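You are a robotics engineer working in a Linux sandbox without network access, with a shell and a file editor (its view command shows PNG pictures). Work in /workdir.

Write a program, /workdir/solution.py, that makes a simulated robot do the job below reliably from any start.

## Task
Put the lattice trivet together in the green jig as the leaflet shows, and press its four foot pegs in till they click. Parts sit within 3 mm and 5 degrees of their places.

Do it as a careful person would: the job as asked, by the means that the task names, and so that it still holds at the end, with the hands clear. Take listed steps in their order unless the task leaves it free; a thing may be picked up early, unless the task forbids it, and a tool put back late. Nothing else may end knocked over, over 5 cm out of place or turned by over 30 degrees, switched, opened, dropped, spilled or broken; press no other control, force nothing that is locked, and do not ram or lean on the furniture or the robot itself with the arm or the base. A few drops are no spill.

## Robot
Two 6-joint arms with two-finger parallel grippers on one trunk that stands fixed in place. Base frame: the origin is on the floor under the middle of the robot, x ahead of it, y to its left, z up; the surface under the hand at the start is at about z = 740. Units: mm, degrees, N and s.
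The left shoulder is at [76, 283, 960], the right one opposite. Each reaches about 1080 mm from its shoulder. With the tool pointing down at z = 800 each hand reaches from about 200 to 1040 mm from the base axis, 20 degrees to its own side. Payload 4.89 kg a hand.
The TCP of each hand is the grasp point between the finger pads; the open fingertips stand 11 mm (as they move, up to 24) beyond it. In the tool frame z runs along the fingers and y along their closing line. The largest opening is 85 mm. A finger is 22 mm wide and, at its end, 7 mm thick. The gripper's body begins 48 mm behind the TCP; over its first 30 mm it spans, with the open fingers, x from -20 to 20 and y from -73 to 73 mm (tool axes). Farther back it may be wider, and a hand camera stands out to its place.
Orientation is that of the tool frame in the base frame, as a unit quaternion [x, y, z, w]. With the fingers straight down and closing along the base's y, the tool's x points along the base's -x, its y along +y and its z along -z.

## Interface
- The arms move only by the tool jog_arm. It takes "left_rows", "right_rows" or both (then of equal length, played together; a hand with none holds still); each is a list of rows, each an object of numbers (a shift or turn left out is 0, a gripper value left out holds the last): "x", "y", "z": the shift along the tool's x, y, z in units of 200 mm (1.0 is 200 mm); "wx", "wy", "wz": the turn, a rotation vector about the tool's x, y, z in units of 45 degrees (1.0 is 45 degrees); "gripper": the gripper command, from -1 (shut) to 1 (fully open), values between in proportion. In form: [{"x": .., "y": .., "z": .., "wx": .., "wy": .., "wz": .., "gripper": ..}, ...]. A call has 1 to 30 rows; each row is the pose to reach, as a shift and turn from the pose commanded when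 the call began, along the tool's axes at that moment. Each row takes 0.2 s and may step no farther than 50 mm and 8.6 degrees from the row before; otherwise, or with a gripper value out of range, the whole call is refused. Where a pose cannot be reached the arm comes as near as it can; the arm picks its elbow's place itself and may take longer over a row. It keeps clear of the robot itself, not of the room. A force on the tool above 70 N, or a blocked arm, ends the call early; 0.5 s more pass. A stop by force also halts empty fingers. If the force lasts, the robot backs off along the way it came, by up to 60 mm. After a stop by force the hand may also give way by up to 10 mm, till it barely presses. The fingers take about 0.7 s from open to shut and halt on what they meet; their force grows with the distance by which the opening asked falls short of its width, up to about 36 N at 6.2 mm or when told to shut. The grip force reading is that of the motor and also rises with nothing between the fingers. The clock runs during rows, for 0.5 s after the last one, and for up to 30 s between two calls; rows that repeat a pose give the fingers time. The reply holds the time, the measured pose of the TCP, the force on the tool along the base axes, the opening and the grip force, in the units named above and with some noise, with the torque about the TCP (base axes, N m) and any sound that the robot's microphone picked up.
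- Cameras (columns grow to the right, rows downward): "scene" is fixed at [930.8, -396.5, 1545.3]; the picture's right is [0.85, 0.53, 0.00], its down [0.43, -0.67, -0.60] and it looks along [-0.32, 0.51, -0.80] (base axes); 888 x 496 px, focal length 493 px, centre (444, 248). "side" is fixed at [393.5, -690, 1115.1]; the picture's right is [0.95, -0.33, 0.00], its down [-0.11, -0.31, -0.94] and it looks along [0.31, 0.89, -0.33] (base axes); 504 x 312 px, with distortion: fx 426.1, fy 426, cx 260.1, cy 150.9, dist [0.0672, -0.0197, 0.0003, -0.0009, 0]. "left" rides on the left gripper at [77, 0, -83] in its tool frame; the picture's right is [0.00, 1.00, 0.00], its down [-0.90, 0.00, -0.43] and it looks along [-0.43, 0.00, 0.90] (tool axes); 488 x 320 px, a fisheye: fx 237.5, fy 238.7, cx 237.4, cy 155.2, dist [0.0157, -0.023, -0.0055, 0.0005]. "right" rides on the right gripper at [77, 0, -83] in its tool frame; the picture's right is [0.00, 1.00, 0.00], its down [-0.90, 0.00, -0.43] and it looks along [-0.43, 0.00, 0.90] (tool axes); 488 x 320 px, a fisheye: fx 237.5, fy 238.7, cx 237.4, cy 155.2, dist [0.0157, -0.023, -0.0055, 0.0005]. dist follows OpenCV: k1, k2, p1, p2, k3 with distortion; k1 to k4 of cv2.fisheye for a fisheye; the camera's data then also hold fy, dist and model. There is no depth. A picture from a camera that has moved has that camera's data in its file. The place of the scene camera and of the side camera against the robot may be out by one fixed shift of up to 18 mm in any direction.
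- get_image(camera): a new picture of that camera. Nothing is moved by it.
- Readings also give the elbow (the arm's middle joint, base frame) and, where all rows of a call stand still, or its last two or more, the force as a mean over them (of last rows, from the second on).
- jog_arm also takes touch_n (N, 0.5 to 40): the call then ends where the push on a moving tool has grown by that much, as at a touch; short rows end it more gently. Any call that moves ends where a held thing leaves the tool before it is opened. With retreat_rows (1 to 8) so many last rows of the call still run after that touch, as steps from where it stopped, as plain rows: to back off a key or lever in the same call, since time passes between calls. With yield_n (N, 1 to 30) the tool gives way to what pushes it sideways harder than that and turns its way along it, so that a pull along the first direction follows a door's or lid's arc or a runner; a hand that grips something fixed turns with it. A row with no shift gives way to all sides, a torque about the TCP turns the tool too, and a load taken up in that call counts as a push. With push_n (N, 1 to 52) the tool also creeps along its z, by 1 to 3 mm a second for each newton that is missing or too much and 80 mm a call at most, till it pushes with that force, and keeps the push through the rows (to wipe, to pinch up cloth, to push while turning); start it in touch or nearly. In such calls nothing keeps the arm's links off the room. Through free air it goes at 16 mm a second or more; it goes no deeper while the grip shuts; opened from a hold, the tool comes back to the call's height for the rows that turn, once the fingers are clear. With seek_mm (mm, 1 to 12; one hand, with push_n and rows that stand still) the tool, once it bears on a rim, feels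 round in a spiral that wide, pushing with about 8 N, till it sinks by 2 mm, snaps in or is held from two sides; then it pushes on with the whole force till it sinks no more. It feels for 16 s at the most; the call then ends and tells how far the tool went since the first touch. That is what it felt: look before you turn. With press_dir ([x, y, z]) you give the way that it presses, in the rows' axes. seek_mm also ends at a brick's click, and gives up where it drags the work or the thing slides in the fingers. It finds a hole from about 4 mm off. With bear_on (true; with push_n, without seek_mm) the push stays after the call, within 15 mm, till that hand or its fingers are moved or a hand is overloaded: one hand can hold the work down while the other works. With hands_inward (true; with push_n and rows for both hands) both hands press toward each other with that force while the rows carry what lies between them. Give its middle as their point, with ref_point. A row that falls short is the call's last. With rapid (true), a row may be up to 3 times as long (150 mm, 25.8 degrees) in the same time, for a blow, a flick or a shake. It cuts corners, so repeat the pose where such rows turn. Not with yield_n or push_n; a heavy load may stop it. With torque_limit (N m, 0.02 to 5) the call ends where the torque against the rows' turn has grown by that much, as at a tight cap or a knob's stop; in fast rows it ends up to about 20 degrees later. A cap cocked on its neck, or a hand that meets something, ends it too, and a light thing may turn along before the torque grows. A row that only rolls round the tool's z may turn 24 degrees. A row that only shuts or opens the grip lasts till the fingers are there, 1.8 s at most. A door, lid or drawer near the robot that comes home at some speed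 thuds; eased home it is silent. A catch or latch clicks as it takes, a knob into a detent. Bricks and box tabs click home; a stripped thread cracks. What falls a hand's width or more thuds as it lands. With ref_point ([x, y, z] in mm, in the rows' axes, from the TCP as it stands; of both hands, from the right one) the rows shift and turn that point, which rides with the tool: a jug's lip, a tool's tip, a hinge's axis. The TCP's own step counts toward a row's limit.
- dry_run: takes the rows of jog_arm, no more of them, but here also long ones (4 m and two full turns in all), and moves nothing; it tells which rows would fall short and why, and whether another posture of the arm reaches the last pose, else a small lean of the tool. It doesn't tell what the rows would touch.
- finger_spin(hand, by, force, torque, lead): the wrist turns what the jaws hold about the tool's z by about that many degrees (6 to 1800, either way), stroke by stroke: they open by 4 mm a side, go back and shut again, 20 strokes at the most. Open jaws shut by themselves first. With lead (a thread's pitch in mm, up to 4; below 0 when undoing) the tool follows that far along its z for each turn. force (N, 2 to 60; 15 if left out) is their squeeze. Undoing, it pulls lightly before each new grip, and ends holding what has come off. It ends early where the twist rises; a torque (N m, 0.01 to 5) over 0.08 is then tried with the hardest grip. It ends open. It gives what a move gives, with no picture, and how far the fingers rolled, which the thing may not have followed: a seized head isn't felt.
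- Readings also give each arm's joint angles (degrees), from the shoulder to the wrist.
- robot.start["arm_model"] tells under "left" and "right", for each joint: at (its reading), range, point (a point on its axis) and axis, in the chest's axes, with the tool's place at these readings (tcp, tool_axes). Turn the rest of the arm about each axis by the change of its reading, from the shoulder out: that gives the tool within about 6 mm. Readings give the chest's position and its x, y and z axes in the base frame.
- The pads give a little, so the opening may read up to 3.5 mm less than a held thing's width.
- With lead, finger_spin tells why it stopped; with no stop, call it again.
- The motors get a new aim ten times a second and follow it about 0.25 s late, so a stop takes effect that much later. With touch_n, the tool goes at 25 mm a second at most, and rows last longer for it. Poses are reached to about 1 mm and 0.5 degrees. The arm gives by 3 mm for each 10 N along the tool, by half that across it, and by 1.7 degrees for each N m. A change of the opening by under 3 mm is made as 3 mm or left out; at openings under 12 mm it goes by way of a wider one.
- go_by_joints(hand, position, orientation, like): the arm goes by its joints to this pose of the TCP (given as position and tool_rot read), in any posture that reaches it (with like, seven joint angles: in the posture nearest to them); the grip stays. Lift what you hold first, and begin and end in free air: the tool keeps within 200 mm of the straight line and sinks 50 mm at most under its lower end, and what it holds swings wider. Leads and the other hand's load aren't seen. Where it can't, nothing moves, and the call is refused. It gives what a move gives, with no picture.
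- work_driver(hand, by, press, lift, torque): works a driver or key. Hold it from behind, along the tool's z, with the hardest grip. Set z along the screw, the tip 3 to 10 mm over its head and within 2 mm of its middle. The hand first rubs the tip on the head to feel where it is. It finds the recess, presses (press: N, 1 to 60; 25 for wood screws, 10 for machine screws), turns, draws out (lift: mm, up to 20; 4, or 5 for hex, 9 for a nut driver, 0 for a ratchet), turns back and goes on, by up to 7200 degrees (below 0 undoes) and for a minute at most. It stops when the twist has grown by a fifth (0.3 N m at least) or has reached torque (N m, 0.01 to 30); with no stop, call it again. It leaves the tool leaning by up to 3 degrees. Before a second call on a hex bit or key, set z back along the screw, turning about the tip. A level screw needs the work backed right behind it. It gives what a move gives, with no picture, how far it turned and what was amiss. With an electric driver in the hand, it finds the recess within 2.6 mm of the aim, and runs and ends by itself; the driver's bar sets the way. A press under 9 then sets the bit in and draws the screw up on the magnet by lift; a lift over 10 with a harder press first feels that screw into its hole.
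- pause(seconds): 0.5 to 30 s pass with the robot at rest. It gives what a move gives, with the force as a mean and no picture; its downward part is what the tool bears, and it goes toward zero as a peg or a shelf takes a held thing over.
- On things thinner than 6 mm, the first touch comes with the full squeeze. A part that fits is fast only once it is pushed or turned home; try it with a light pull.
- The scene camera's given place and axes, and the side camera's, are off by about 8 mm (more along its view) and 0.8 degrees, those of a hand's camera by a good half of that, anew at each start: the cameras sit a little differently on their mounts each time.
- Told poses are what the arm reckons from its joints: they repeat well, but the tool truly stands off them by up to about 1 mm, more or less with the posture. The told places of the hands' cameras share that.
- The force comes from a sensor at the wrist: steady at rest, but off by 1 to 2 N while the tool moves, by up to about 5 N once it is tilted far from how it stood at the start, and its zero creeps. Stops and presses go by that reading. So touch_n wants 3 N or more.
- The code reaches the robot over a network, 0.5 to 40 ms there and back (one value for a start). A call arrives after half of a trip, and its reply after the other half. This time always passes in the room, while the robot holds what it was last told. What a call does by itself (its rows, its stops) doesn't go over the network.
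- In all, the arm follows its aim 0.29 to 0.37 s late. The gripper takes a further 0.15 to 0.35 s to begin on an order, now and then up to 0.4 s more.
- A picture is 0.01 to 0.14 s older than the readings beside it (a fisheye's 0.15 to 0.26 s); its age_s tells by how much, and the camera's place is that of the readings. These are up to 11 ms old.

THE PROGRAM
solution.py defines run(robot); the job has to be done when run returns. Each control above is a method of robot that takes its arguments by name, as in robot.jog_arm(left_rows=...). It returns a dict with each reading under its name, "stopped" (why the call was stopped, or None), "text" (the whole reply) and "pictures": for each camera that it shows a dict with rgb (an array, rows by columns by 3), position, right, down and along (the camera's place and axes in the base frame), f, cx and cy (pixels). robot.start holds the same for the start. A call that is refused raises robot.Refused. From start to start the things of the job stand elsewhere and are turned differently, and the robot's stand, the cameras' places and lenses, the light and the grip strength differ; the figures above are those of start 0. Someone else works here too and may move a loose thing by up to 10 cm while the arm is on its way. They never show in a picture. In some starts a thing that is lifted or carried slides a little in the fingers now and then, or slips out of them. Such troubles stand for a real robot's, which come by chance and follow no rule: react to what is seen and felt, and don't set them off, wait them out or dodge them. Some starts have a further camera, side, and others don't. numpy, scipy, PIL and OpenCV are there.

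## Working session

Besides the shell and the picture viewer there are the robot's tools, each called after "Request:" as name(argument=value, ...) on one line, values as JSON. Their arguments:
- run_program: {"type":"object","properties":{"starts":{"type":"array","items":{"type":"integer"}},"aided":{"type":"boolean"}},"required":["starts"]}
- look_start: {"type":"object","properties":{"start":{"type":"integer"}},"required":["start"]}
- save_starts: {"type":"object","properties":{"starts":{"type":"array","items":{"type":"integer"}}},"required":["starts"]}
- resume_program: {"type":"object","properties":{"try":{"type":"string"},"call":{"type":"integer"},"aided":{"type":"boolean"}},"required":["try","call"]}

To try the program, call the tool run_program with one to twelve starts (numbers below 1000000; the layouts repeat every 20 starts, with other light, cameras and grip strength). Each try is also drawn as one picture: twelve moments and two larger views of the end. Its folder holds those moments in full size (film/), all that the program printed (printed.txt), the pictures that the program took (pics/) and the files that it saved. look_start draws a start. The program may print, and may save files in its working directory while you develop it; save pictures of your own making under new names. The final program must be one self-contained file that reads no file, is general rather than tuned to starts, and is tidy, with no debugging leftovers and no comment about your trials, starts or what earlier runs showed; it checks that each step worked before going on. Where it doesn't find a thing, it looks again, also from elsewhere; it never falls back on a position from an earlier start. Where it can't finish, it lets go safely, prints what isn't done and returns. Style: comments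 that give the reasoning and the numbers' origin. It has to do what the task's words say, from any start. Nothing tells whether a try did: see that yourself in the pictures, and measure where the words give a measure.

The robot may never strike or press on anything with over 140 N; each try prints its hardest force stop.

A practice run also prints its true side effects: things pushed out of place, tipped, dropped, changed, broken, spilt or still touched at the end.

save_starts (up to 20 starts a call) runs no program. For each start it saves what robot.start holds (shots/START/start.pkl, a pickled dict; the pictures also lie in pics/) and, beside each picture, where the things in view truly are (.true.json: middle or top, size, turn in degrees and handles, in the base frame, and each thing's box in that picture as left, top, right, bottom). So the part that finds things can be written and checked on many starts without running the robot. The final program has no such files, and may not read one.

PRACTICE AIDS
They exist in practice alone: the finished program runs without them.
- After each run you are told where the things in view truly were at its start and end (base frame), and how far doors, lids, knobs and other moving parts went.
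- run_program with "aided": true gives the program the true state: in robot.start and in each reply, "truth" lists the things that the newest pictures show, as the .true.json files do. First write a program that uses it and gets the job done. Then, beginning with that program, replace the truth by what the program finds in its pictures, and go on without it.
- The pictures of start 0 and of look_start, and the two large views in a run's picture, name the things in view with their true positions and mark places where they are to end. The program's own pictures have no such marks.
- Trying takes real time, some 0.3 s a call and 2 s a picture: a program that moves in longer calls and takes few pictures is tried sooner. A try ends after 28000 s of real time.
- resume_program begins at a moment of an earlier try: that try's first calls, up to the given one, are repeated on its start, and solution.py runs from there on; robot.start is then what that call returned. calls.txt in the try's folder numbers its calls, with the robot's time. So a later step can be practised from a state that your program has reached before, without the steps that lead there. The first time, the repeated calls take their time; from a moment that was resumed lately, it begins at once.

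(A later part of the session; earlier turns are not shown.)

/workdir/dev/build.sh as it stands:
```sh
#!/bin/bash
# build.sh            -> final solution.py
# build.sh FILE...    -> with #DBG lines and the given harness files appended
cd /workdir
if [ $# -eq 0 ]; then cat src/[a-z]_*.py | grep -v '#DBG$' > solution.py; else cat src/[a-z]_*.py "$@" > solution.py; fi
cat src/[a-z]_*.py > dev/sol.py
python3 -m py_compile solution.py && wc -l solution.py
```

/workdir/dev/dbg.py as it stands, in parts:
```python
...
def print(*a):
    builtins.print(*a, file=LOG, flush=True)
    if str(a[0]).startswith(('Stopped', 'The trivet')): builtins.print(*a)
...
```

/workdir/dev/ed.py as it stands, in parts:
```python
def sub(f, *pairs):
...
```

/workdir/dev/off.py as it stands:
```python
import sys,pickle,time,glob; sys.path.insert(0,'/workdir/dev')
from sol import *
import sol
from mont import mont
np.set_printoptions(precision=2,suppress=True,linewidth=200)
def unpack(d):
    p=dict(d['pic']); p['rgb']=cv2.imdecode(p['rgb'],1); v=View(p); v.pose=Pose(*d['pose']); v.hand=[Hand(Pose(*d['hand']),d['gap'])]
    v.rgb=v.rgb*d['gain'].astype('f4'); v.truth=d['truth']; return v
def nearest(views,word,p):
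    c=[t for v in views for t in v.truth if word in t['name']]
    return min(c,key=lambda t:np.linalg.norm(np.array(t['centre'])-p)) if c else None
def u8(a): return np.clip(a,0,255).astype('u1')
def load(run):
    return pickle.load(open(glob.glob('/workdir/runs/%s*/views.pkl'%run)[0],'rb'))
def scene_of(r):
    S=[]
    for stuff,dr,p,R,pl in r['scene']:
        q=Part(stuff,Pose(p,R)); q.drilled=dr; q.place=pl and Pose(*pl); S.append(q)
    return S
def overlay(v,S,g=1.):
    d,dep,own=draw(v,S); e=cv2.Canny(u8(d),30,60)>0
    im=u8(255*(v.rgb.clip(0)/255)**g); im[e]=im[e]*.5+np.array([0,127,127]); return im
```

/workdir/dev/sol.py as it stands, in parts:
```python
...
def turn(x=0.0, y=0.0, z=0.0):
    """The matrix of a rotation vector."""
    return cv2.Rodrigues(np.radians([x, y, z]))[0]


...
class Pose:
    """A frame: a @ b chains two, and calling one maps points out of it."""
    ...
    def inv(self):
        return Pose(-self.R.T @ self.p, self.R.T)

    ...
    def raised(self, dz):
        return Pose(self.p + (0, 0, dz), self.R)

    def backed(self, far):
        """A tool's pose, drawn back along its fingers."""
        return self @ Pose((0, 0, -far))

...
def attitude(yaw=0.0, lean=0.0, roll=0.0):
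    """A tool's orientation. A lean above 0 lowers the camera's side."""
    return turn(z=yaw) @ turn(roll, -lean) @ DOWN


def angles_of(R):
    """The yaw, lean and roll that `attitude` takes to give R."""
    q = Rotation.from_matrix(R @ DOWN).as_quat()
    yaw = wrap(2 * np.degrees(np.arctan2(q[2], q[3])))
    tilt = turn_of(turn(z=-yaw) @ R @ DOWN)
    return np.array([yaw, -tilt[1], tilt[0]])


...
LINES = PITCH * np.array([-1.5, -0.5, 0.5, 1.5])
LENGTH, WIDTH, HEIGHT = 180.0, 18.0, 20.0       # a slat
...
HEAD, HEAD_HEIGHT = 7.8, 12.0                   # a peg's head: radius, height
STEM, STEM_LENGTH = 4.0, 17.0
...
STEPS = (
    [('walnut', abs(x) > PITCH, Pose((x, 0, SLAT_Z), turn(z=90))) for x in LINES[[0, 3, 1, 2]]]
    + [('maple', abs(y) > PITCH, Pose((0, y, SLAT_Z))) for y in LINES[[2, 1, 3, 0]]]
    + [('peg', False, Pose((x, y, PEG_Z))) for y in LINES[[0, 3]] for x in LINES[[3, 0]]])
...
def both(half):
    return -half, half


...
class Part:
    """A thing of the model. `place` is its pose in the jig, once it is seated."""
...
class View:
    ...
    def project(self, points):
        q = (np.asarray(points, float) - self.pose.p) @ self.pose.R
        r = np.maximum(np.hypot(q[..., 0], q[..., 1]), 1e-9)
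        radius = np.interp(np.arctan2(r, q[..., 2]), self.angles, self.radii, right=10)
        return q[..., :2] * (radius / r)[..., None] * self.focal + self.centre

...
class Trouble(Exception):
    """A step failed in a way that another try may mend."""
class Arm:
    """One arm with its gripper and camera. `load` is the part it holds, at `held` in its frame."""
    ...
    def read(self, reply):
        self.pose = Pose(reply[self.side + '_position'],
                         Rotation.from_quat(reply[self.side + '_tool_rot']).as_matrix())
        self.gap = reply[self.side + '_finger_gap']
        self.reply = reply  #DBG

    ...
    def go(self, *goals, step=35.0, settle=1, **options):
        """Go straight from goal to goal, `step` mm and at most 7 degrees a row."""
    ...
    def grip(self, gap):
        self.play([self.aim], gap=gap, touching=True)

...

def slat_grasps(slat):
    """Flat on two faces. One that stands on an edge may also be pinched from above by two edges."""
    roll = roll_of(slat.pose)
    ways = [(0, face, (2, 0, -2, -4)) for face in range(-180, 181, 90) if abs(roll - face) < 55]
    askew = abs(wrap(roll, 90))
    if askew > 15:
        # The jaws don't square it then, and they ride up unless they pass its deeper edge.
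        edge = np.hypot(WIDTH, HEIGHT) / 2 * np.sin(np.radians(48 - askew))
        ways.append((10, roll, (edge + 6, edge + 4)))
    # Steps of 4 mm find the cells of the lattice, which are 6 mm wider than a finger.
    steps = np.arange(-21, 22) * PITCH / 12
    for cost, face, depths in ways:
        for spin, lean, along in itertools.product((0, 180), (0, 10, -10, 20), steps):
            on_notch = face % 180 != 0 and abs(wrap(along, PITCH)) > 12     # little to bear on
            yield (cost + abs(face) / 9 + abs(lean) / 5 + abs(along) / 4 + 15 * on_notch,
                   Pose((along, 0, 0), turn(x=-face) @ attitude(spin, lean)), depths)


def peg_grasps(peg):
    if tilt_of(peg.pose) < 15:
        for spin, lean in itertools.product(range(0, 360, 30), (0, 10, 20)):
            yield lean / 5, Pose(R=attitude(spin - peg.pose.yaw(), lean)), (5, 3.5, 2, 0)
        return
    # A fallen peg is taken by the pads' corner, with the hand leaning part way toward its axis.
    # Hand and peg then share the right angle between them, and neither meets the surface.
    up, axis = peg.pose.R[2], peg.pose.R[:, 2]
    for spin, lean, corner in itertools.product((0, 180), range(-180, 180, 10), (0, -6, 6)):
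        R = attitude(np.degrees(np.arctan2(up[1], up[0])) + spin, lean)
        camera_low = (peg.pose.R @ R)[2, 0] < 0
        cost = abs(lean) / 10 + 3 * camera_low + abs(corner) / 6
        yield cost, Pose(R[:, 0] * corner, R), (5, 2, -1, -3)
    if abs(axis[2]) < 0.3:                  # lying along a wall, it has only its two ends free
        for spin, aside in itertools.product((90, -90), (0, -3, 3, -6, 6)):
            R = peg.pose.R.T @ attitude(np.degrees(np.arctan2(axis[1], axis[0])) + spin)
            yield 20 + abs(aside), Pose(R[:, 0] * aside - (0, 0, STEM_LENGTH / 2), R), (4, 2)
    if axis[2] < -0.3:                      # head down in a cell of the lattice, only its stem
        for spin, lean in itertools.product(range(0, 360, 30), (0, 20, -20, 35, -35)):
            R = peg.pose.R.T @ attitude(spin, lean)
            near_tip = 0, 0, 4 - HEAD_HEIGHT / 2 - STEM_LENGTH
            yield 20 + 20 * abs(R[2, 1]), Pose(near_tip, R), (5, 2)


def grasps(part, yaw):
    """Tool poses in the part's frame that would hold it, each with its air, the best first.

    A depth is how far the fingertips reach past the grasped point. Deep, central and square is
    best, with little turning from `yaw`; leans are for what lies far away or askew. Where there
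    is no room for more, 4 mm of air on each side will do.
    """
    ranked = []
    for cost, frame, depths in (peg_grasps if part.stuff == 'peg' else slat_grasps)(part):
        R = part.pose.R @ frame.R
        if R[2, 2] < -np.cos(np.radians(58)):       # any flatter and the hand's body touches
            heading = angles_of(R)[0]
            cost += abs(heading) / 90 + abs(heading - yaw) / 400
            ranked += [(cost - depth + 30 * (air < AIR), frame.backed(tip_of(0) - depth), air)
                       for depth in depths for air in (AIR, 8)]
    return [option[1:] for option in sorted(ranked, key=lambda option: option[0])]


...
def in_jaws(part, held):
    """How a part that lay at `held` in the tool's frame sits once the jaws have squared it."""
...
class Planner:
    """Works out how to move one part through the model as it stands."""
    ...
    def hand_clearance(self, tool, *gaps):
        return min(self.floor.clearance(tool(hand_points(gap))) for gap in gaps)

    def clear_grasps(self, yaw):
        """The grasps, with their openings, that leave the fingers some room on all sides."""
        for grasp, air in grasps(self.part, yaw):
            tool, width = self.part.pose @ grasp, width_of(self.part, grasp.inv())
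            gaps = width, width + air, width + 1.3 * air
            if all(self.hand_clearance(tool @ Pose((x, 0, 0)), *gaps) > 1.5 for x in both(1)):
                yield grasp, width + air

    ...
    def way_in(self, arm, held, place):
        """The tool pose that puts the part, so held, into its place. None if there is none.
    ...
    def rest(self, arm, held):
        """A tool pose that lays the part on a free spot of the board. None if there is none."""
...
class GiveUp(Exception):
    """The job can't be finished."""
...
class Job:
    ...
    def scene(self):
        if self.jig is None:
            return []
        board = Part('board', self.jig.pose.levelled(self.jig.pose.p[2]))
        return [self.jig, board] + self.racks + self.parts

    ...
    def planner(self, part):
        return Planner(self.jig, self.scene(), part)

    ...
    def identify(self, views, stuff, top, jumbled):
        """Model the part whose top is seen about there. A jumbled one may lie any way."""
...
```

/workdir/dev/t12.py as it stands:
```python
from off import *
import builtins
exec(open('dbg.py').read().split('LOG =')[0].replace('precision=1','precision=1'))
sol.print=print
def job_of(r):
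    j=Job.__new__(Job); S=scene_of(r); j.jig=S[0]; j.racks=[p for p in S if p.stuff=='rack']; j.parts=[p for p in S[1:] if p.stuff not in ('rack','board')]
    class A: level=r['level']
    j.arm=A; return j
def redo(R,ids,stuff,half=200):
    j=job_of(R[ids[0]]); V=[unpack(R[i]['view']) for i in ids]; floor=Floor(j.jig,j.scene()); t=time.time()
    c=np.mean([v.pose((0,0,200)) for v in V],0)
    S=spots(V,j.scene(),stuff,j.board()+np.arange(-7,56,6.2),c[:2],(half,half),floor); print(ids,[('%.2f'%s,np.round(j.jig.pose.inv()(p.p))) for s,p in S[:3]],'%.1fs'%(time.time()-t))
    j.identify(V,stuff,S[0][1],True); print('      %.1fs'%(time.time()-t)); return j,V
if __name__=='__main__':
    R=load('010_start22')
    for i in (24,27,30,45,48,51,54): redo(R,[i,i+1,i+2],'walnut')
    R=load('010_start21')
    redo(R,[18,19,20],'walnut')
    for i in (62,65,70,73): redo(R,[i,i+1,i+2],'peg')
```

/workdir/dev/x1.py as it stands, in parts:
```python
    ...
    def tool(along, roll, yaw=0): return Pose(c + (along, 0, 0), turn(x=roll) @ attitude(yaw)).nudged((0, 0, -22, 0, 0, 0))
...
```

```bash
cd /workdir/runs/037_start255; sed -n 221,250p log.txt | cut -c1-120; grep -n -E '^ *[0-9]+' calls.txt | awk '$0 ~ / 7[3-6][0-9]\./' | cut -c1-230 | head -30; head -3 calls.txt | cut -c1-200
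```

```text
    SABOTAGE foot peg 9 12
the foot peg slipped out of the fingers; trying again
        [view 64]
      jig [ 0.2  0.  -0.3  0.   0.1 -0. ] 0.95
        [view 65]
        [view 66]
        [view 67]
        [view 68]
    spots [('0.82', array([ 47., -49.,  11.])), ('0.31', array([109.,  23.,  30.])), ('0.29', array([-81., -72.,  42.]))
        [view 69]
        [view 70]
        [view 71]
    spots [('0.85', array([ 47., -49.,  11.])), ('0.16', array([ 53., -67.,  36.]))]
    identify peg 0.53 214/292 @[ 52. -53.  14.] tilt 119 err [-0.1  0.5 -1.2] tt 120 roll 119 False
== foot peg [ 69. -69.] time 739.5
        [view 72]
    pick 217/313 right [-0.1  0.  -0. ] [ -1.5  19.1 -29.8] 44 moved [ 0.  -0.  -0.1  0.  -0.1  0. ] 0.87 @[ 52. -53.  1
    grip 8.0 [12.9 -0.  33.6] force 23.8
the foot peg slipped out of the fingers; trying again
        [view 73]
      jig [ 0.1 -2.  -0.5 -0.   0.2 -0.2] 0.94
        [view 74]
        [view 75]
        [view 76]
        [view 77]
    spots [('0.83', array([ 46., -45.,  12.])), ('0.30', array([-104.,  -61.,   36.])), ('0.28', array([104.,  35.,  43.
        [view 78]
        [view 79]
        [view 80]
    spots [('0.83', array([ 46., -45.,  12.])), ('0.17', array([ 54., -63.,  37.]))]
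320:320 734.6 s jog_arm
321:321 734.7 s get_image
322:322 739.5 s jog_arm
323:323 739.5 s get_image
324:324 763.2 s jog_arm
325:325 763.3 s get_image
326:326 764.6 s jog_arm
327:327 766.7 s jog_arm
328:328 768.2 s jog_arm
329:329 769.3 s jog_arm
1 3.7 s jog_arm
2 7.2 s jog_arm
3 7.2 s get_image
```

```bash
cd /workdir/dev; sed -n 326,334p ../runs/037_start255/calls.txt; cat > t45.py <<'EOF'
from t12 import *
R=load('037_start255'); ims=[]
for i in (69,70,71,72,78,79,80,81):
    v=unpack(R[i]['view']); j=job_of(R[i]); c=v.project(j.jig.pose((50,-50,14))).astype(int)
    im=np.pad(u8(255*(v.rgb.clip(0)/255)**.7),((70,70),(70,70),(0,0)))[c[1]+10:c[1]+130,c[0]+10:c[0]+130]
    ims.append(cv2.resize(im,None,fx=3,fy=3,interpolation=cv2.INTER_CUBIC))
cv2.imwrite('/tmp/o.png',np.vstack([np.hstack(ims[:4]),np.hstack(ims[4:])])[...,::-1])
EOF
OMP_NUM_THREADS=1 python3 t45.py
```

```text
326 764.6 s jog_arm
327 766.7 s jog_arm
328 768.2 s jog_arm
329 769.3 s jog_arm
330 770.8 s jog_arm
331 774.1 s jog_arm
332 774.1 s get_image
333 776.9 s jog_arm
334 776.9 s get_image
```

View /tmp/o.png

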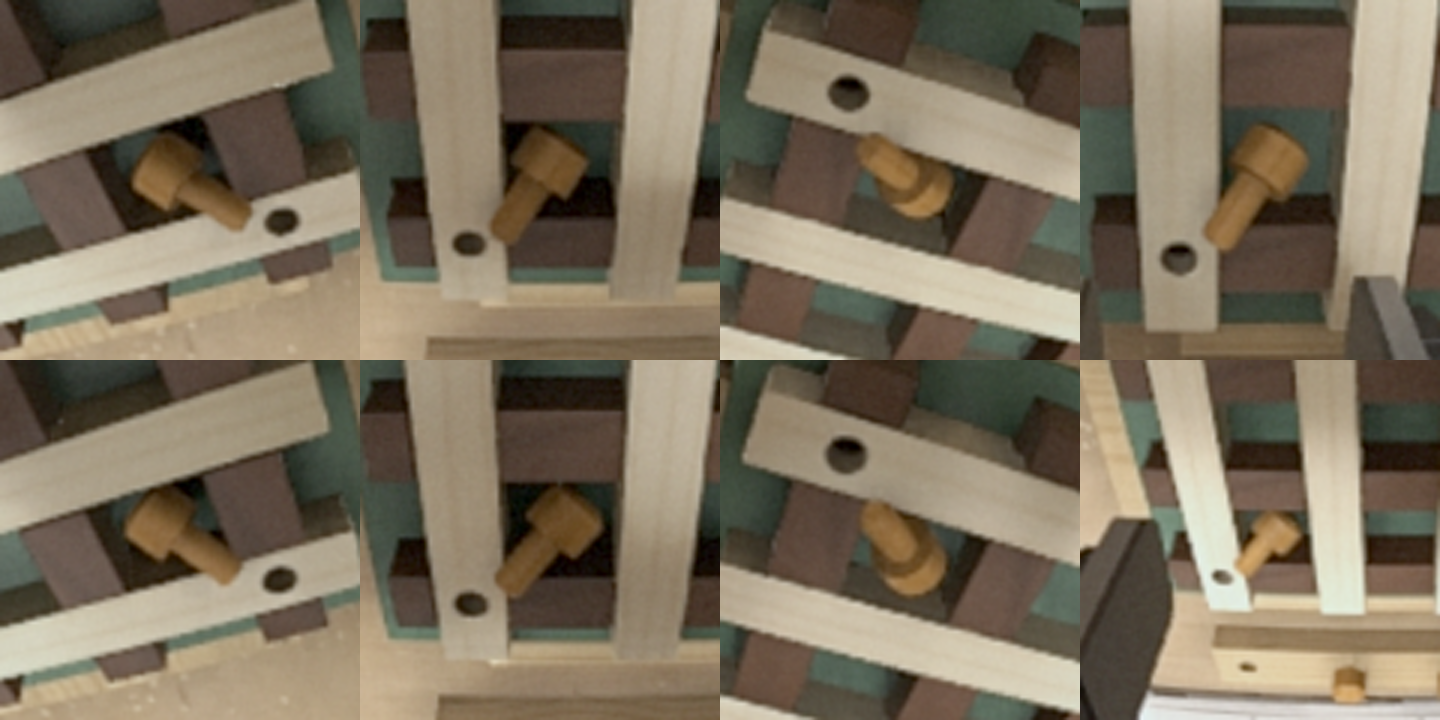

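```bash
cd /workdir/dev; cat > t46.py <<'EOF'
from t12 import *
R=load('037_start255')
class Robot: start=pickle.load(open('/workdir/shots/233/start.pkl','rb'))
arms=[Arm(Robot,s) for s in('right','left')]
j=job_of(R[72]); part=min([p for p in j.parts if p.stuff=='peg'],key=lambda p:np.linalg.norm(p.pose.p-j.jig.pose((47,-47,10))))
print(j.jig.pose.inv()(part.pose.p),part.pose.R[:,2])
P=Planner(j.jig,j.scene(),part); place=STEPS[8][2]
for k,(g,o) in enumerate(P.clear_grasps(0)):
    held=in_jaws(part,g.inv()); tool=part.pose@g
    print(angles_of(tool.R),g.p,o,'%.1f'%P.hand_clearance(tool,16),bool(P.way_in(arms[0],held,place)),bool(P.rest(arms[0],held)))
    if k>8: break
EOF
OMP_NUM_THREADS=1 python3 t46.py; grep -l -E 'identify peg .* tt 1[0-7][0-9] ' ../runs/0[1-3]*/log.txt | wc -l; grep -H -E 'identify peg .* @\[ *-?[0-9]{1,2}\. +-?[0-9]{1,2}\. .* tt [0-9]{2,3} ' ../runs/0[1-3]*/log.txt | awk -F: '{k=$1; if(n[k]++<2) print}' | cut -c9-130
```

```text
[ 46.2 -48.4   9.6] [-0.7  0.6 -0.5]
[ 0. -0.  0.] [ -1.5  19.1 -29.8] 44 1.4 False True
[-180.    0.    0.] [ -1.5  19.1 -29.8] 44 1.4 False True
[90.  0.  0.] [ -1.5  19.1 -29.8] 46 1.4 False True
[-90.   0.  -0.] [ -1.5  19.1 -29.8] 46 1.4 False True
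[30.  0. -0.] [ -1.5  19.1 -29.8] 48 1.4 False True
[60. -0. -0.] [ -1.5  19.1 -29.8] 49 1.4 False True
[-150.   -0.   -0.] [ -1.5  19.1 -29.8] 48 1.4 False True
[-120.   -0.    0.] [ -1.5  19.1 -29.8] 49 1.4 False True
[ 0. -0.  0.] [ -1.5  19.1 -29.8] 34 1.4 False True
[-180.    0.    0.] [ -1.5  19.1 -29.8] 34 1.4 False True
1
011_start49/log.txt:    identify peg 0.41 @[  3. -43.   9.] tilt 40 err [ 1.2 -0.2 -1.2] tt 49 roll 39 False
011_start49/log.txt:    identify peg 0.36 @[  2. -43.  11.] tilt 49 err [ 0.1 -0.7  0.6] tt 49 roll 49 False
013_start74/log.txt:    identify peg 0.90 169/255 @[-72. -69.  25.] tilt 23 err [ 0.4  0.  -0.6] tt 19 roll 23 False
013_start74/log.txt:    identify peg 0.96 210/307 @[-75. -69.  21.] tilt 79 err [-1.  -0.4 -1. ] tt 80 roll 79 False
013_start76/log.txt:    identify peg 0.72 124/248 @[73. 69. 25.] tilt 28 err [ 0.2 -0.   0.2] tt 24 roll 28 False
013_start80/log.txt:    identify peg 0.82 184/307 @[ 66. -56.  24.] tilt 89 err [-0.2 -1.3 -0. ] tt 90 roll 89 False
013_start80/log.txt:    identify peg 0.76 154/283 @[ 71. -43.  23.] tilt 74 err [-1.  -1.4 -0.2] tt 76 roll 74 False
017_start126/log.txt:    identify peg 0.62 202/270 @[-47.  -6.  11.] tilt 57 err [-0.6  0.4 -0.6] tt 55 roll 56 False
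017_start126/log.txt:    identify peg 0.61 195/273 @[-47.  -6.  11.] tilt 67 err [-0.6  0.7  0.4] tt 63 roll 67 False
018_start142/log.txt:    identify peg 0.93 181/263 @[-62.  71.  24.] tilt 41 err [-0.3  0.6 -0.5] tt 40 roll 40 False
018_start151/log.txt:    identify peg 0.62 161/268 @[ 46. -43.  17.] tilt 178 err [-1.1  0.5  2.3] tt 180 roll 179 False
037_start252/log.txt:    identify peg 0.86 238/307 @[-69. -69.  22.] tilt 74 err [0.2 0.  0.5] tt 75 roll 74 False
037_start252/log.txt:    identify peg 0.87 149/247 @[67. 64. 24.] tilt 28 err [ 0.4 -0.4  0.3] tt 28 roll 26 False
037_start255/log.txt:    identify peg 0.53 214/292 @[ 52. -53.  14.] tilt 119 err [-0.1  0.5 -1.2] tt 120 roll 119 False
037_start255/log.txt:    identify peg 0.52 199/291 @[ 51. -50.  14.] tilt 113 err [-0.9  0.5 -0.5] tt 116 roll 114 False
```

```bash
cd /workdir/dev; ls; python3 - <<'EOF'
from ed import sub
sub('d_plan.py', ("    if axis[2] < -0.3: ", "def grasps(part"), '''    if head_down(peg):                      # in a cell of the lattice, only its stem is free
        for spin, lean in itertools.product(range(0, 360, 30), (0, 20, -20, 35, -35)):
            R = peg.pose.R.T @ attitude(spin, lean)
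            near_tip = 0, 0, 4 - HEAD_HEIGHT / 2 - STEM_LENGTH
            if abs(R[2, 1]) < 0.3:          # jaws that close askew would jam it in the cell
                yield 20 + 20 * abs(R[2, 1]), Pose(near_tip, R), (5, 4, 3, 2, 1)


''', "def slat_grasps(slat):", '''def head_down(part):
    return part.stuff == 'peg' and part.pose.R[2, 2] < -0.3


def slat_grasps(slat):''', '''        for grasp, air in grasps(self.part, yaw):
''','''        # So little of a stem may stand out of a cell that the fingertips have to brush its rim.
        room = 0 if head_down(self.part) else 1.5
        for grasp, air in grasps(self.part, yaw):
''', "*gaps) > 1.5 for x in both(1)):", "*gaps) > room for x in both(1)):")
EOF
cat ../src/[a-z]_*.py > sol.py; OMP_NUM_THREADS=1 python3 t46.py | head -5
cat > mkres.py <<'EOF'
# mkres.py RUN VIEW : harness that restores the model as it was at that view (for resume_program)
import sys,pickle,base64,glob,numpy as np
from t12 import *
R=load(sys.argv[1]); i=int(sys.argv[2]); r=R[i]; cams={}; levels={}
for q in R[:i+1]:
    c=Pose(*q['view']['hand']).inv()@Pose(*q['view']['pose']); cams[q['side']]=(c.p,c.R,q['view']['gain'],q['level'])
st=pickle.load(open('/workdir/shots/%s/start.pkl'%sys.argv[1].split('start')[1],'rb'))
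st={k:v for k,v in st.items() if k!='truth'}
for p in st['pictures'].values(): p['rgb']=np.zeros((4,4,3),'u1')
blob=base64.b64encode(pickle.dumps(dict(scene=r['scene'],side=r['side'],cams=cams,start=st))).decode()
open('res.py','w').write('''

import base64
STATE = pickle.loads(base64.b64decode(%r))
_init = Job.__init__
def init(self, robot):
    now = robot.start
    class R: start = STATE['start']
    _init(self, R); self.robot = robot
    for a in self.arms:
        a.robot = robot; a.read(now); a.aim = a.pose; a.heard = ''
        p, Rm, a.gain, a.level = STATE['cams'][a.side]; a.camera = Pose(p, Rm)
        if a.side == STATE['side']: self.arm = a
    for stuff, dr, p, Rm, pl in STATE['scene']:
        q = Part(stuff, Pose(p, Rm)); q.drilled = dr; q.holes_seen = 9 if dr else -9
        q.place = pl and min((s[2] for s in STEPS if s[0] == stuff), key=lambda s: np.linalg.norm(s.p - pl[0]))
        if stuff == 'jig': self.jig = q
        elif stuff == 'rack': self.racks.append(q)
        elif stuff != 'board': self.parts.append(q)
Job.__init__ = init
Job.find_jig = Job.take_stock = lambda self: None
Job.calibrate = lambda self, arm: None
'''%blob)
EOF
```

```text
arm.py
bench.py
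build.sh
cam0.py
cbench.py
chain.py
d_job_old.py
dbg.py
ebench.py
ed.py
episodes.py
exp1.py
exp2.py
exp3.py
explore_lib.py
fbench.py
fshow.py
gain.py
gl.py
hbench.py
ibench.py
lbench.py
log.sh
margins.py
mont.py
off.py
pbench.py
pbench2.py
pbench3.py
pegs.py
picks.py
replay.py
sab.py
sab2.py
sbench.py
show.py
sol.py
sol_old.py
stock.py
survey.py
survey2.py
t1.py
t10.py
t11.py
t12.py
t13.py
t14.py
t15.py
t16.py
t17.py
t18.py
t19.py
t2.py
t20.py
t21.py
t22.py
t23.py
t24.py
t25.py
t26.py
t27.py
t28.py
t29.py
t3.py
t30.py
t31.py
t32.py
t33.py
t34.py
t35.py
t36.py
t4.py
t40.py
t41.py
t42.py
t43.py
t44.py
t45.py
t46.py
t5.py
t6.py
t7.py
t8.py
t9.py
tbench.py
track.py
vis.py
x1.py
[ 46.2 -48.4   9.6] [-0.7  0.6 -0.5]
[-30.   0.   0.] [ -1.5  18.3 -29.3] 35 0.4 False True
[-30.   0.   0.] [ -1.5  19.1 -29.8] 35 1.4 False True
[150.   0.   0.] [ -1.5  18.3 -29.3] 35 0.4 False True
[-30.   0.   0.] [ -1.6  20.  -30.2] 35 2.4 False True
```

Request:
save_starts(starts=[255])

```text
shots/255: start.pkl, pics/000_scene.true.json, pics/000_right.true.json, pics/000_left.true.json, pics/000_side.true.json
```

```bash
cd /workdir/dev; OMP_NUM_THREADS=1 python3 mkres.py 037_start255 73; cat > sab3.py <<'EOF'


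# ---- sabotage: topple pegs into cells of the lattice
SPARE_TRIES = 60
SAB = dict(rng=np.random.default_rng(SEED), n=0, stuck=0, each=0)
_seat = Job.seat
def seat(self, place):
    arm, part, rng = self.arm, self.arm.load, SAB['rng']
    if part.stuff != 'peg' or SAB['n'] >= DROPS or SAB['each'] >= 2:
        SAB['each'] = 0
        return _seat(self, place)
    SAB['n'] += 1; SAB['each'] += 1; SAB['stuck'] = 0
    cell = np.r_[np.sign(place.p[:2]) * 46, 0]; out = np.degrees(np.arctan2(place.p[1], place.p[0])) + rng.uniform(-50, 50)
    d = turn(z=out)[:, 0]; far = 14 / np.abs(d).max() + rng.uniform(2, 8)
    tip = self.jig.pose(cell + d * far + (0, 0, 15.3 + 4))
    tool = self.planner(part).way_in(arm, arm.held, place); peg = tool @ arm.held
    R = turn(*np.cross((0, 0, 1), -d) * rng.uniform(12, 22)) @ peg.R
    goal = Pose(tip + R[:, 2] * 23, R) @ arm.held.inv()
    arm.go(goal.raised(8), goal, step=10, settle=2)
    arm.load.pose, arm.load = arm.pose @ arm.held, None
    arm.grip(60); arm.go(arm.aim.backed(30), step=20)
    print('    SABOTAGE', SAB['n'])
    raise Trouble('toppled')
Job.seat = seat
_so = Job.start_over
def start_over(self):
    SAB['stuck'] += 1
    if SAB['stuck'] > 8: raise GiveUp('stuck')
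    _so(self)
Job.start_over = start_over
EOF
echo -e "\nSEED, DROPS = 1, 6" > par.py; cd ..; dev/build.sh dev/dbg.py dev/res.py dev/par.py dev/sab3.py
```

```text
1973 solution.py
```

Request:
resume_program(try="037_start255", call=332, aided=true)

```text
start 255: the program ran to its end; ended at 2283 s after 518 calls; force stops 0; side effects: none; picture: runs/039_start255/film.png
truly, at the start (base frame, mm): drilled walnut slat middle [596.0, 265.0, 769.0], turned -88.0 degrees; drilled maple slat middle [652.0, -225.0, 769.0], turned -92.0 degrees; plain walnut slat middle [540.0, 265.0, 769.0], turned -89.0 degrees; plain maple slat middle [708.0, -225.0, 769.0], turned -91.0 degrees; plain walnut slat middle [708.0, 265.0, 769.0], turned -91.0 degrees; plain maple slat middle [596.0, -225.0, 769.0], turned -89.0 degrees; drilled walnut slat middle [652.0, 265.0, 769.0], turned -92.0 degrees; drilled maple slat middle [540.0, -225.0, 769.0], turned -88.0 degrees; foot peg middle [758.0, 95.0, 774.0], turned -90.0 degrees; foot peg middle [758.0, 45.0, 774.0], turned -90.0 degrees; foot peg middle [758.0, -5.0, 774.0], turned -90.0 degrees; foot peg middle [758.0, -55.0, 774.0], turned -90.0 degrees; trivet jig middle [603.0, 20.0, 766.0], turned -90.0 degrees; trivet kit board middle [645.0, 20.0, 757.0], turned -90.0 degrees
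truly, at the end (base frame, mm): drilled walnut slat middle [535.0, 19.0, 778.0], turned -90.0 degrees; drilled maple slat middle [604.0, 88.0, 777.0], turned -180.0 degrees; plain walnut slat middle [581.0, 19.0, 777.0], turned -90.0 degrees; plain maple slat middle [604.0, -4.0, 777.0], turned -180.0 degrees; plain walnut slat middle [627.0, 19.0, 777.0], turned -90.0 degrees; plain maple slat middle [604.0, 42.0, 777.0], turned 0.0 degrees; drilled walnut slat middle [673.0, 19.0, 778.0], turned -90.0 degrees; drilled maple slat middle [605.0, -50.0, 777.0], turned 0.0 degrees; foot peg middle [651.0, 64.0, 780.0], turned -159.0 degrees; foot peg middle [673.0, -50.0, 785.0], turned -92.0 degrees; foot peg middle [535.0, -50.0, 785.0], turned 55.0 degrees; foot peg middle [613.0, -172.0, 767.0], turned 0.0 degrees; walnut candle block middle [435.0, -700.0, 754.0], turned 98.0 degrees; oak drawer pull middle [355.0, -690.0, 754.0], turned 87.0 degrees; beech door wedge middle [520.0, -690.0, 754.0], turned 94.0 degrees
Stopped: stuck
```

```bash
cd /workdir/runs/039_start255; grep -E 'SABO|identify|pick|grip|trying|put down|drag|  press|Stopped' log.txt | sed -E 's/moved \[[^]]*\]//; s/roll.*//' | cut -c1-140
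```

```text
    identify peg 0.46 198/288 @[ 51. -52.  13.] tilt 118 err [-0.7  0.5 -0.6] tt 116 
    pick 198/302 right [-58.8   0.   -0. ] [ -3.4  19.2 -29.3] 35  0.72 @[ 51. -52.  13.] tilt 118 err [-0.9  0.1 -0.6] tt 116
    grip 8.0 [16. -0. 32.] force 23.8
the foot peg has to be laid down and taken anew; trying again
    put down [ 90. -30.   0.] [   2. -198.   -5.]
    identify peg 0.78 224/305 @[  -0. -187.   -5.] tilt 88 err [-0.7  1.1 -1.5] tt 90 
    pick 106/224 right [ 0. -0.  0.] [ 0.  0. 19.] 34  0.83 @[154. -23.   2.] tilt 0 err [-0.2  0.1 -1. ] tt 0
    grip 16.0 [-0.3 -0.  18.4] force 24.2
    SABOTAGE 1
toppled; trying again
    identify peg 0.52 199/296 @[ 50. -50.  13.] tilt 119 err [-0.7 -0.6 -0.6] tt 116 
    pick 194/309 right [-31.9   0.    0. ] [ -4.5  18.6 -29.8] 34  0.75 @[ 49. -50.  13.] tilt 119 err [-0.7 -0.  -0.6] tt 116
    grip 8.0 [16.3 -0.  31.4] force 23.7
the foot peg has to be laid down and taken anew; trying again
    put down [ 90. -30.   0.] [ -54. -214.   -5.]
    identify peg 0.85 227/307 @[ -54. -205.   -5.] tilt 90 err [-0.2  1.3 -0.6] tt 90 
    pick 128/222 right [ 0.1 -0.  -0. ] [ 0.  0. 19.] 34  1.00 @[154.  26.   3.] tilt 0 err [-0.3  0.1 -0.3] tt 0
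    grip 16.0 [ 0.3 -0.  19.3] force 23.7
    SABOTAGE 2
toppled; trying again
    identify peg 0.82 176/266 @[ 55. -47.  15.] tilt 14 err [-0.9 -0.  -0.7] tt 15 
    pick 167/263 right [ 0.7 -4.3  0.8] [-3.3  0.  18.7] 34  0.70 @[ 55. -47.  15.] tilt 14 err [-1.   0.1 -0.7] tt 15
    grip 16.0 [ 0.4 -0.  19.4] force 23.7
    press 0.3 0.0 [-3.7, -2.3, 16.3] None
    pick 83/228 left [ 0. -0. -0.] [ 0.  0. 19.] 34  0.93 @[155.  76.   3.] tilt 0 err [ 0.4 -0.1 -0.3] tt 0
    grip 16.0 [-0.1 -0.  19.2] force 23.4
    SABOTAGE 3
toppled; trying again
    identify peg 0.75 221/289 @[-41. -51.  13.] tilt 119 err [ 0.2 -0.3 -0.7] tt 120 
    pick 204/260 left [89.5 -0.  -0. ] [ -1.1  19.2 -29.7] 35  0.66 @[-41. -51.  13.] tilt 119 err [ 0.2 -0.3 -0.7] tt 120
    grip 8.0 [-16.8  -0.   31.1] force 23.7
the foot peg has to be laid down and taken anew; trying again
    put down [90. 25.  0.] [  2. 202.  -5.]
    identify peg 0.73 170/308 @[  2. 193.  -4.] tilt 96 err [-0.1 -0.8  1. ] tt 90 
    pick 183/306 right [-89.1 -40.   -0. ] [-20.7   0.    9.5] 34  0.82 @[  -1. -188.   -6.] tilt 90 err [ 0.   0.4 -1.7] tt 90
    grip 15.5 [-6.6 -0.  22.2] force 23.8
    SABOTAGE 4
toppled; trying again
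    identify peg 0.59 204/298 @[-49. -52.  14.] tilt 114 err [-0.1  0.3  0.3] tt 116 
    pick 167/275 right [29.7  0.   0. ] [  0.3  20.1 -28. ] 34  0.70 @[-49. -53.  14.] tilt 114 err [-0.4 -0.1  0.3] tt 116
    grip 8.0 [-17.2  -0.   30. ] force 24.2
the foot peg has to be laid down and taken anew; trying again
    put down [-90.  25.  -0.] [  10. -198.   -5.]
    identify peg 0.85 202/307 @[  10. -190.   -4.] tilt 92 err [ 0.3  0.4 -0. ] tt 90 
    pick 184/303 right [-90.3 -40.   -0. ] [-20.7   0.    9.5] 34  0.91 @[ -53. -206.   -5.] tilt 90 err [ 0.1  0.9 -0.7] tt 90
    grip 15.5 [-6.2 -0.  21.8] force 24.5
    press 0.6 0.0 [-2.1, -2.4, 15.7] None
    pick 209/305 left [ 89.5 -40.    0. ] [-20.7   0.    9.5] 34  0.88 @[  2. 194.  -4.] tilt 90 err [ 0.3 -0.3 -0. ] tt 90
    grip 15.5 [-6.4 -0.  21.9] force 23.6
    SABOTAGE 5
toppled; trying again
    identify peg 0.64 174/292 @[51. 52. 13.] tilt 122 err [ 0.9 -0.2 -0.2] tt 117 
    pick 202/309 left [31.7 -0.  -0. ] [  1.4  18.6 -30.6] 35  0.88 @[51. 52. 13.] tilt 122 err [ 0.8 -0.4 -0.2] tt 117
    grip 8.0 [15.7 -0.  32.1] force 23.7
the foot peg has to be laid down and taken anew; trying again
    put down [-90. -30.   0.] [  2. 202.  -5.]
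    identify peg 0.78 181/306 @[  2. 194.  -4.] tilt 90 err [ 0.3 -0.   0.7] tt 90 
    pick 210/303 left [ 89.3 -40.   -0. ] [-20.7   0.    9.5] 34  0.72 @[  3. 195.  -5.] tilt 90 err [ 0.6  0.1 -0. ] tt 90
    grip 15.5 [-5.9 -0.  21.9] force 23.9
    SABOTAGE 6
toppled; trying again
    identify peg 0.75 182/278 @[47. 46.  8.] tilt 73 err [0.3 0.1 0.3] tt 76 
    drag None
the foot peg lay where no hand could take it; trying again
    identify peg 0.79 183/275 @[48. 46.  8.] tilt 74 err [ 0.8  0.6 -0.2] tt 76 
    drag None
the foot peg lay where no hand could take it; trying again
    identify peg 0.73 184/277 @[48. 46.  8.] tilt 74 err [ 0.6  0.2 -0.4] tt 76 
    drag None
the foot peg lay where no hand could take it; trying again
    identify peg 0.72 186/277 @[48. 46.  8.] tilt 75 err [ 0.5  0.4 -0.3] tt 76 
    drag None
the foot peg lay where no hand could take it; trying again
    identify peg 0.76 182/276 @[48. 46.  8.] tilt 73 err [ 0.5  0.7 -0.2] tt 76 
    drag None
the foot peg lay where no hand could take it; trying again
    identify peg 0.79 184/277 @[47. 46.  8.] tilt 76 err [ 0.2 -0.   0.1] tt 76 
    drag None
the foot peg lay where no hand could take it; trying again
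    identify peg 0.79 186/272 @[48. 46.  8.] tilt 75 err [ 0.8  0.7 -0.4] tt 76 
    drag None
the foot peg lay where no hand could take it; trying again
    identify peg 0.71 184/275 @[48. 45.  8.] tilt 74 err [0.3 0.1 0.1] tt 76 
    drag None
the foot peg lay where no hand could take it; trying again
Stopped: stuck
```

```bash
cd /workdir/dev; python3 - <<'EOF'
from ed import sub
sub('d_plan.py', '''def head_down(part):
    return part.stuff == 'peg' and part.pose.R[2, 2] < -0.3


''','', '''    if head_down(peg):                      # in a cell of the lattice, only its stem is free
''','''        for spin in (0, 180):               # sunk in a cell of the lattice, only its head's top
            R = peg.pose.R.T @ attitude(np.degrees(np.arctan2(axis[1], axis[0])) + spin)
            yield 40, Pose((0, 0, 3), R), (-3, -4, -5, -6)
    if axis[2] < -0.3:                      # head down in a cell, only its stem
''', '''        # So little of a stem may stand out of a cell that the fingertips have to brush its rim.
        room = 0 if head_down(self.part) else 1.5
''','''        # So little of a peg stands out of a cell that the fingertips have to brush the lattice.
        x, y, z = self.jig.inv()(self.part.pose.p)
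        sunk = self.part.stuff == 'peg' and max(abs(x), abs(y)) < LINES[3] and z < HEIGHT
        room = -0.3 if sunk else 1.5
''')
EOF
cat ../src/[a-z]_*.py > sol.py; grep -n -A12 'SABOTAGE 6' ../runs/039_start255/log.txt | cut -c1-100; grep -c get_image ../runs/039_start255/calls.txt; grep -c 'view' ../runs/039_start255/log.txt; head -2 ../runs/039_start255/calls.txt; tail -2 ../runs/039_start255/calls.txt
```

```text
269:    SABOTAGE 6
270-toppled; trying again
271-        [view 113]
272-      jig [ 0.1 -0.3 -0.2  0.1  0.2 -0.1] 0.95
273-        [view 114]
274-        [view 115]
275-        [view 116]
276-        [view 117]
277-    spots [('0.81', array([41., 42., 11.])), ('0.30', array([53., 66., 42.])), ('0.29', array([1
278-        [view 118]
279-        [view 119]
280-        [view 120]
281-    spots [('0.83', array([41., 42., 11.])), ('0.25', array([49., 62., 42.]))]
251
177
1 3.7 s jog_arm
2 7.2 s jog_arm
849 2278.8 s jog_arm
850 2283.1 s jog_arm
```

```bash
cd /workdir/dev; awk '$1>332 && /get_image/ {n++; if(n==114) print}' ../runs/039_start255/calls.txt; cat > t47.py <<'EOF'
from t12 import *
R=load('039_start255')
class Robot: start=pickle.load(open('/workdir/shots/255/start.pkl','rb'))
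arms=[Arm(Robot,s) for s in('left','right')]
for i in (113,121):
  j=job_of(R[i]); j.lost=[]; V=[unpack(R[k]['view']) for k in range(i+5,i+8)]
  j.identify(V,'peg',j.jig.pose@Pose((41,42,11)),True); part=j.parts[-1]
  print(j.jig.pose.inv()(part.pose.p),part.pose.R[:,2])
  P=Planner(j.jig,j.scene(),part); place=STEPS[10][2]
  for k,(g,o) in enumerate(P.clear_grasps(0)):
    held=in_jaws(part,g.inv()); tool=part.pose@g
    print(angles_of(tool.R),g.p,o,'%.1f'%P.hand_clearance(tool,16),bool(P.way_in(arms[0],held,place)),bool(P.rest(arms[0],held)))
    if k>3: break
EOF
OMP_NUM_THREADS=1 python3 t47.py | cut -c1-150
```

```text
707 1796.1 s get_image
    identify peg 0.73 183/280 @[48. 46.  8.] tilt 73 err [0.5 0.6 0.2] tt 76 roll 73 False
[41.2 41.  10.9] [-0.8 -0.6  0.3]
[36.3 -0.   0. ] [-1.4 26.7 11.2] 34 0.1 False True
[36.3 -0.   0. ] [-1.5 27.7 11.5] 34 1.1 False True
[-143.7    0.     0. ] [-1.4 26.7 11.2] 34 0.1 False True
[36.3 -0.   0. ] [-1.5 28.7 11.8] 34 2.1 False True
[-143.7    0.     0. ] [-1.5 27.7 11.5] 34 1.1 False True
    identify peg 0.82 184/275 @[48. 46.  8.] tilt 74 err [ 0.7  0.6 -0.2] tt 76 roll 74 False
[41.2 41.5 10.3] [-0.8 -0.6  0.3]
[35.3  0.  -0. ] [-1.3 27.8 11. ] 34 0.3 False True
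[35.3  0.  -0. ] [-1.3 28.8 11.3] 34 1.3 False True
[-144.7   -0.     0. ] [-1.3 27.8 11. ] 34 0.3 False True
[-144.7   -0.     0. ] [-1.3 28.8 11.3] 34 1.3 False True
[35.3  0.  -0. ] [-1.3 27.8 11. ] 24 0.3 False True
```

```bash
cd /workdir/dev; OMP_NUM_THREADS=1 python3 mkres.py 039_start255 113; echo -e "\nSEED, DROPS = 2, 0" > par.py; sed -i "s/SAB\['stuck'\] > 8/SAB['stuck'] > 4/" sab3.py; cd ..; dev/build.sh dev/dbg.py dev/res.py dev/par.py dev/sab3.py
```

```text
1974 solution.py
```

Request:
resume_program(try="039_start255", call=707, aided=true)

```text
start 255: the program ran to its end; ended at 2108 s after 98 calls; force stops 0; side effects: none; picture: runs/040_start255/film.png
truly, at the start (base frame, mm): drilled walnut slat middle [596.0, 265.0, 769.0], turned -88.0 degrees; drilled maple slat middle [652.0, -225.0, 769.0], turned -92.0 degrees; plain walnut slat middle [540.0, 265.0, 769.0], turned -89.0 degrees; plain maple slat middle [708.0, -225.0, 769.0], turned -91.0 degrees; plain walnut slat middle [708.0, 265.0, 769.0], turned -91.0 degrees; plain maple slat middle [596.0, -225.0, 769.0], turned -89.0 degrees; drilled walnut slat middle [652.0, 265.0, 769.0], turned -92.0 degrees; drilled maple slat middle [540.0, -225.0, 769.0], turned -88.0 degrees; foot peg middle [758.0, 95.0, 774.0], turned -90.0 degrees; foot peg middle [758.0, 45.0, 774.0], turned -90.0 degrees; foot peg middle [758.0, -5.0, 774.0], turned -90.0 degrees; foot peg middle [758.0, -55.0, 774.0], turned -90.0 degrees; trivet jig middle [603.0, 20.0, 766.0], turned -90.0 degrees; trivet kit board middle [645.0, 20.0, 757.0], turned -90.0 degrees
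truly, at the end (base frame, mm): drilled walnut slat middle [535.0, 19.0, 778.0], turned -90.0 degrees; drilled maple slat middle [604.0, 88.0, 777.0], turned -180.0 degrees; plain walnut slat middle [581.0, 19.0, 777.0], turned -90.0 degrees; plain maple slat middle [604.0, -4.0, 777.0], turned -180.0 degrees; plain walnut slat middle [627.0, 19.0, 777.0], turned -90.0 degrees; plain maple slat middle [604.0, 42.0, 777.0], turned 0.0 degrees; drilled walnut slat middle [673.0, 19.0, 778.0], turned -90.0 degrees; drilled maple slat middle [604.0, -50.0, 777.0], turned 0.0 degrees; foot peg middle [651.0, 66.0, 780.0], turned -46.0 degrees; foot peg middle [673.0, -50.0, 785.0], turned -91.0 degrees; foot peg middle [535.0, -50.0, 785.0], turned 55.0 degrees; foot peg middle [613.0, -172.0, 767.0], turned 0.0 degrees; walnut candle block middle [435.0, -700.0, 754.0], turned 98.0 degrees; oak drawer pull middle [355.0, -690.0, 754.0], turned 87.0 degrees; beech door wedge middle [520.0, -690.0, 754.0], turned 94.0 degrees
Stopped: stuck
```

```bash
cd /workdir/runs; d=$(ls -d 04*_start255 | tail -1); echo $d; grep -E 'SABO|identify|pick|grip|trying|put down|drag|  press|Stopped' $d/log.txt | sed -E 's/moved \[[^]]*\]//; s/roll.*//' | cut -c1-140
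```

```text
040_start255
    identify peg 0.78 185/277 @[48. 46.  8.] tilt 73 err [ 0.5  0.4 -0. ] tt 76 
    pick 197/261 left [36.6  0.  -0. ] [-1.5 26.8 11. ] 34  0.89 @[48. 46.  8.] tilt 73 err [ 1.2  0.7 -0. ] tt 76
the fingers missed the foot peg; trying again
    identify peg 0.71 183/281 @[47. 47.  9.] tilt 88 err [0.8 0.5 0.7] tt 90 
    drag None
the foot peg lay where no hand could take it; trying again
    identify peg 0.71 178/279 @[47. 47.  9.] tilt 88 err [0.5 0.2 0.7] tt 90 
    drag None
the foot peg lay where no hand could take it; trying again
    identify peg 0.72 184/281 @[47. 47.  9.] tilt 88 err [0.9 0.6 0.4] tt 90 
    drag None
the foot peg lay where no hand could take it; trying again
    identify peg 0.80 187/283 @[47. 47.  9.] tilt 89 err [0.8 0.6 0.8] tt 90 
    pick 193/279 left [43.2  0.  -0. ] [-0.1 30.   3.7] 34  0.88 @[47. 47.  9.] tilt 89 err [0.8 1.  0.8] tt 90
the fingers missed the foot peg; trying again
Stopped: stuck
```

```bash
cd /workdir/dev; python3 - <<'EOF'
from ed import sub
sub('d_plan.py', '''        for spin in (0, 180):               # sunk in a cell of the lattice, only its head's top
            R = peg.pose.R.T @ attitude(np.degrees(np.arctan2(axis[1], axis[0])) + spin)
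            yield 40, Pose((0, 0, 3), R), (-3, -4, -5, -6)
    if axis[2] < -0.3:                      # head down in a cell, only its stem
''','''    if head_down(peg):                      # in a cell of the lattice, only its stem is free
''', "def slat_grasps(slat):", '''def head_down(part):
    return part.stuff == 'peg' and part.pose.R[2, 2] < -0.3


def slat_grasps(slat):''', ("        # So little of a peg stands out","        for grasp, air in grasps(self.part, yaw):"), '''        # So little of a stem may stand out of a cell that the fingertips have to brush its rim.
        room = 0 if head_down(self.part) else 1.5
''', "(5, 4, 3, 2, 1)", "(5, 4, 3, 2, 1, 0)",
'''            if abs(R[2, 1]) < 0.3:          # jaws that close askew would jam it in the cell
''','''            if abs(R[2, 1]) < 0.3:          # the jaws close square to it, within 17 degrees
''')
EOF
diff -r /tmp/src_033 ../src
```

```text
diff -r /tmp/src_033/b_vision.py ../src/b_vision.py
187c187,188
<     # a crossing edge, would seem to tell where the part lies along it.
---
>     # a crossing edge, would seem to tell where the part lies along it. Of the axes that
>     # pass within 17 degrees of the edge, the part's longest is the likeliest.
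191,192c192,195
<     axis = each, np.abs(askew).argmin(1)
<     normal = normal - (askew[axis] * (np.abs(askew[axis]) < 0.3))[:, None] * runs[axis]
---
>     passes = np.abs(askew) < 0.3
>     extent = np.ptp(np.vstack([solid.corners for solid in wanted[0].solids]), axis=0)
>     axis = each, (extent * passes).argmax(1)
>     normal = normal - (askew * passes)[axis][:, None] * runs[axis]
334a338,362
> 
> 
> def follow(views, scene, part):
>     """Fit a loose part that may have been pushed, and give the support.
> 
>     One view says little of height and tilt, so only the place and heading are fitted.
>     A slat's long edges fit wherever it lies along them, so a level one is also tried up to
>     100 mm that way. It is moved only if both its edges and its faces then show better.
>     """
>     def settle(pose):
>         part.pose = pose
>         return fit(views, scene, part, (6, 6, 0, 0, 0, 3), (10, 4, 2), axes=np.eye(3)), part.pose
> 
>     def shown(pose):
>         part.pose = pose
>         return agreement(views, scene, part)[0]
> 
>     support, pose = settle(part.pose)
>     if part.stuff != 'peg' and abs(pose.R[2, 0]) < 0.05:
>         noise = 0.02 * agreement(views, scene, part)[1]
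>         slid = max((pose @ Pose((step * PITCH / 5, 0, 0)) for step in range(-11, 12)), key=shown)
>         if shown(slid) > max(shown(pose), 0) + noise:
>             support, pose = max((support, pose), settle(slid), key=lambda result: result[0])
>     part.pose = pose
>     return support
diff -r /tmp/src_033/c_arm.py ../src/c_arm.py
42c42,44
<         if abs(angles_of(goal.R)[0]) > 135:
---
>         # A grasp comes out 1 mm off its plan, which must not put the goal out of reach.
>         leeway = 2 if self.load else 0
>         if abs(angles_of(goal.R)[0]) > 135 + leeway:
59,60c61,62
<         return (np.linalg.norm(miss) < 2 and room.min() > 6 and joints[2] > 22
<                 and 25 < abs(joints[4]) < 155)
---
>         spare = room.min() - 6, joints[2] - 22, 65 - abs(abs(joints[4]) - 90)
>         return np.linalg.norm(miss) < 2 and min(spare) > -leeway
diff -r /tmp/src_033/d_plan.py ../src/d_plan.py
13a14,17
> def head_down(part):
>     return part.stuff == 'peg' and part.pose.R[2, 2] < -0.3
> 
> 
49c53
<     if axis[2] < -0.3:                      # head down in a cell of the lattice, only its stem
---
>     if head_down(peg):                      # in a cell of the lattice, only its stem is free
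53c57,58
<             yield 20 + 20 * abs(R[2, 1]), Pose(near_tip, R), (5, 2)
---
>             if abs(R[2, 1]) < 0.3:          # the jaws close square to it, within 17 degrees
>                 yield 20 + 20 * abs(R[2, 1]), Pose(near_tip, R), (5, 4, 3, 2, 1, 0)
128a134,135
>         # So little of a stem may stand out of a cell that the fingertips have to brush its rim.
>         room = 0 if head_down(self.part) else 1.5
132c139
<             if all(self.hand_clearance(tool @ Pose((x, 0, 0)), *gaps) > 1.5 for x in both(1)):
---
>             if all(self.hand_clearance(tool @ Pose((x, 0, 0)), *gaps) > room for x in both(1)):
147c154
<     def way_in(self, arm, held, place, allowed=None):
---
>     def way_in(self, arm, held, place):
150,151c157,159
<         A slat fits either way round, a peg in any. The hand may land `allowed` mm before
<         the part is home. A peg only has to be started: the fingertips press it on from there.
---
>         A slat fits either way round, a peg in any. Once the place guides the part, the hand
>         may land: the fingertips press it on from there. But a grasp is planned with 1 mm
>         to spare, and for a slat so that the hand doesn't land at all.
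156,157c164,166
<         if allowed is None:
<             allowed = GUIDED['peg'] - 1 if peg else -1
---
>         allowed = GUIDED[self.part.stuff]
>         if not arm.load:
>             allowed = allowed - 1 if peg else -1
diff -r /tmp/src_033/e_job.py ../src/e_job.py
398d397
<             # One view says little of height and tilt, so only the place and heading are fitted.
400c399
<             support = fit(views, self.scene(), part, (6, 6, 0, 0, 0, 3), (10, 4, 2), axes=np.eye(3))
---
>             support = follow(views, self.scene(), part)
486c485
<         tool = self.planner(part).way_in(arm, arm.held, place, allowed=GUIDED[part.stuff])
---
>         tool = self.planner(part).way_in(arm, arm.held, place)
```

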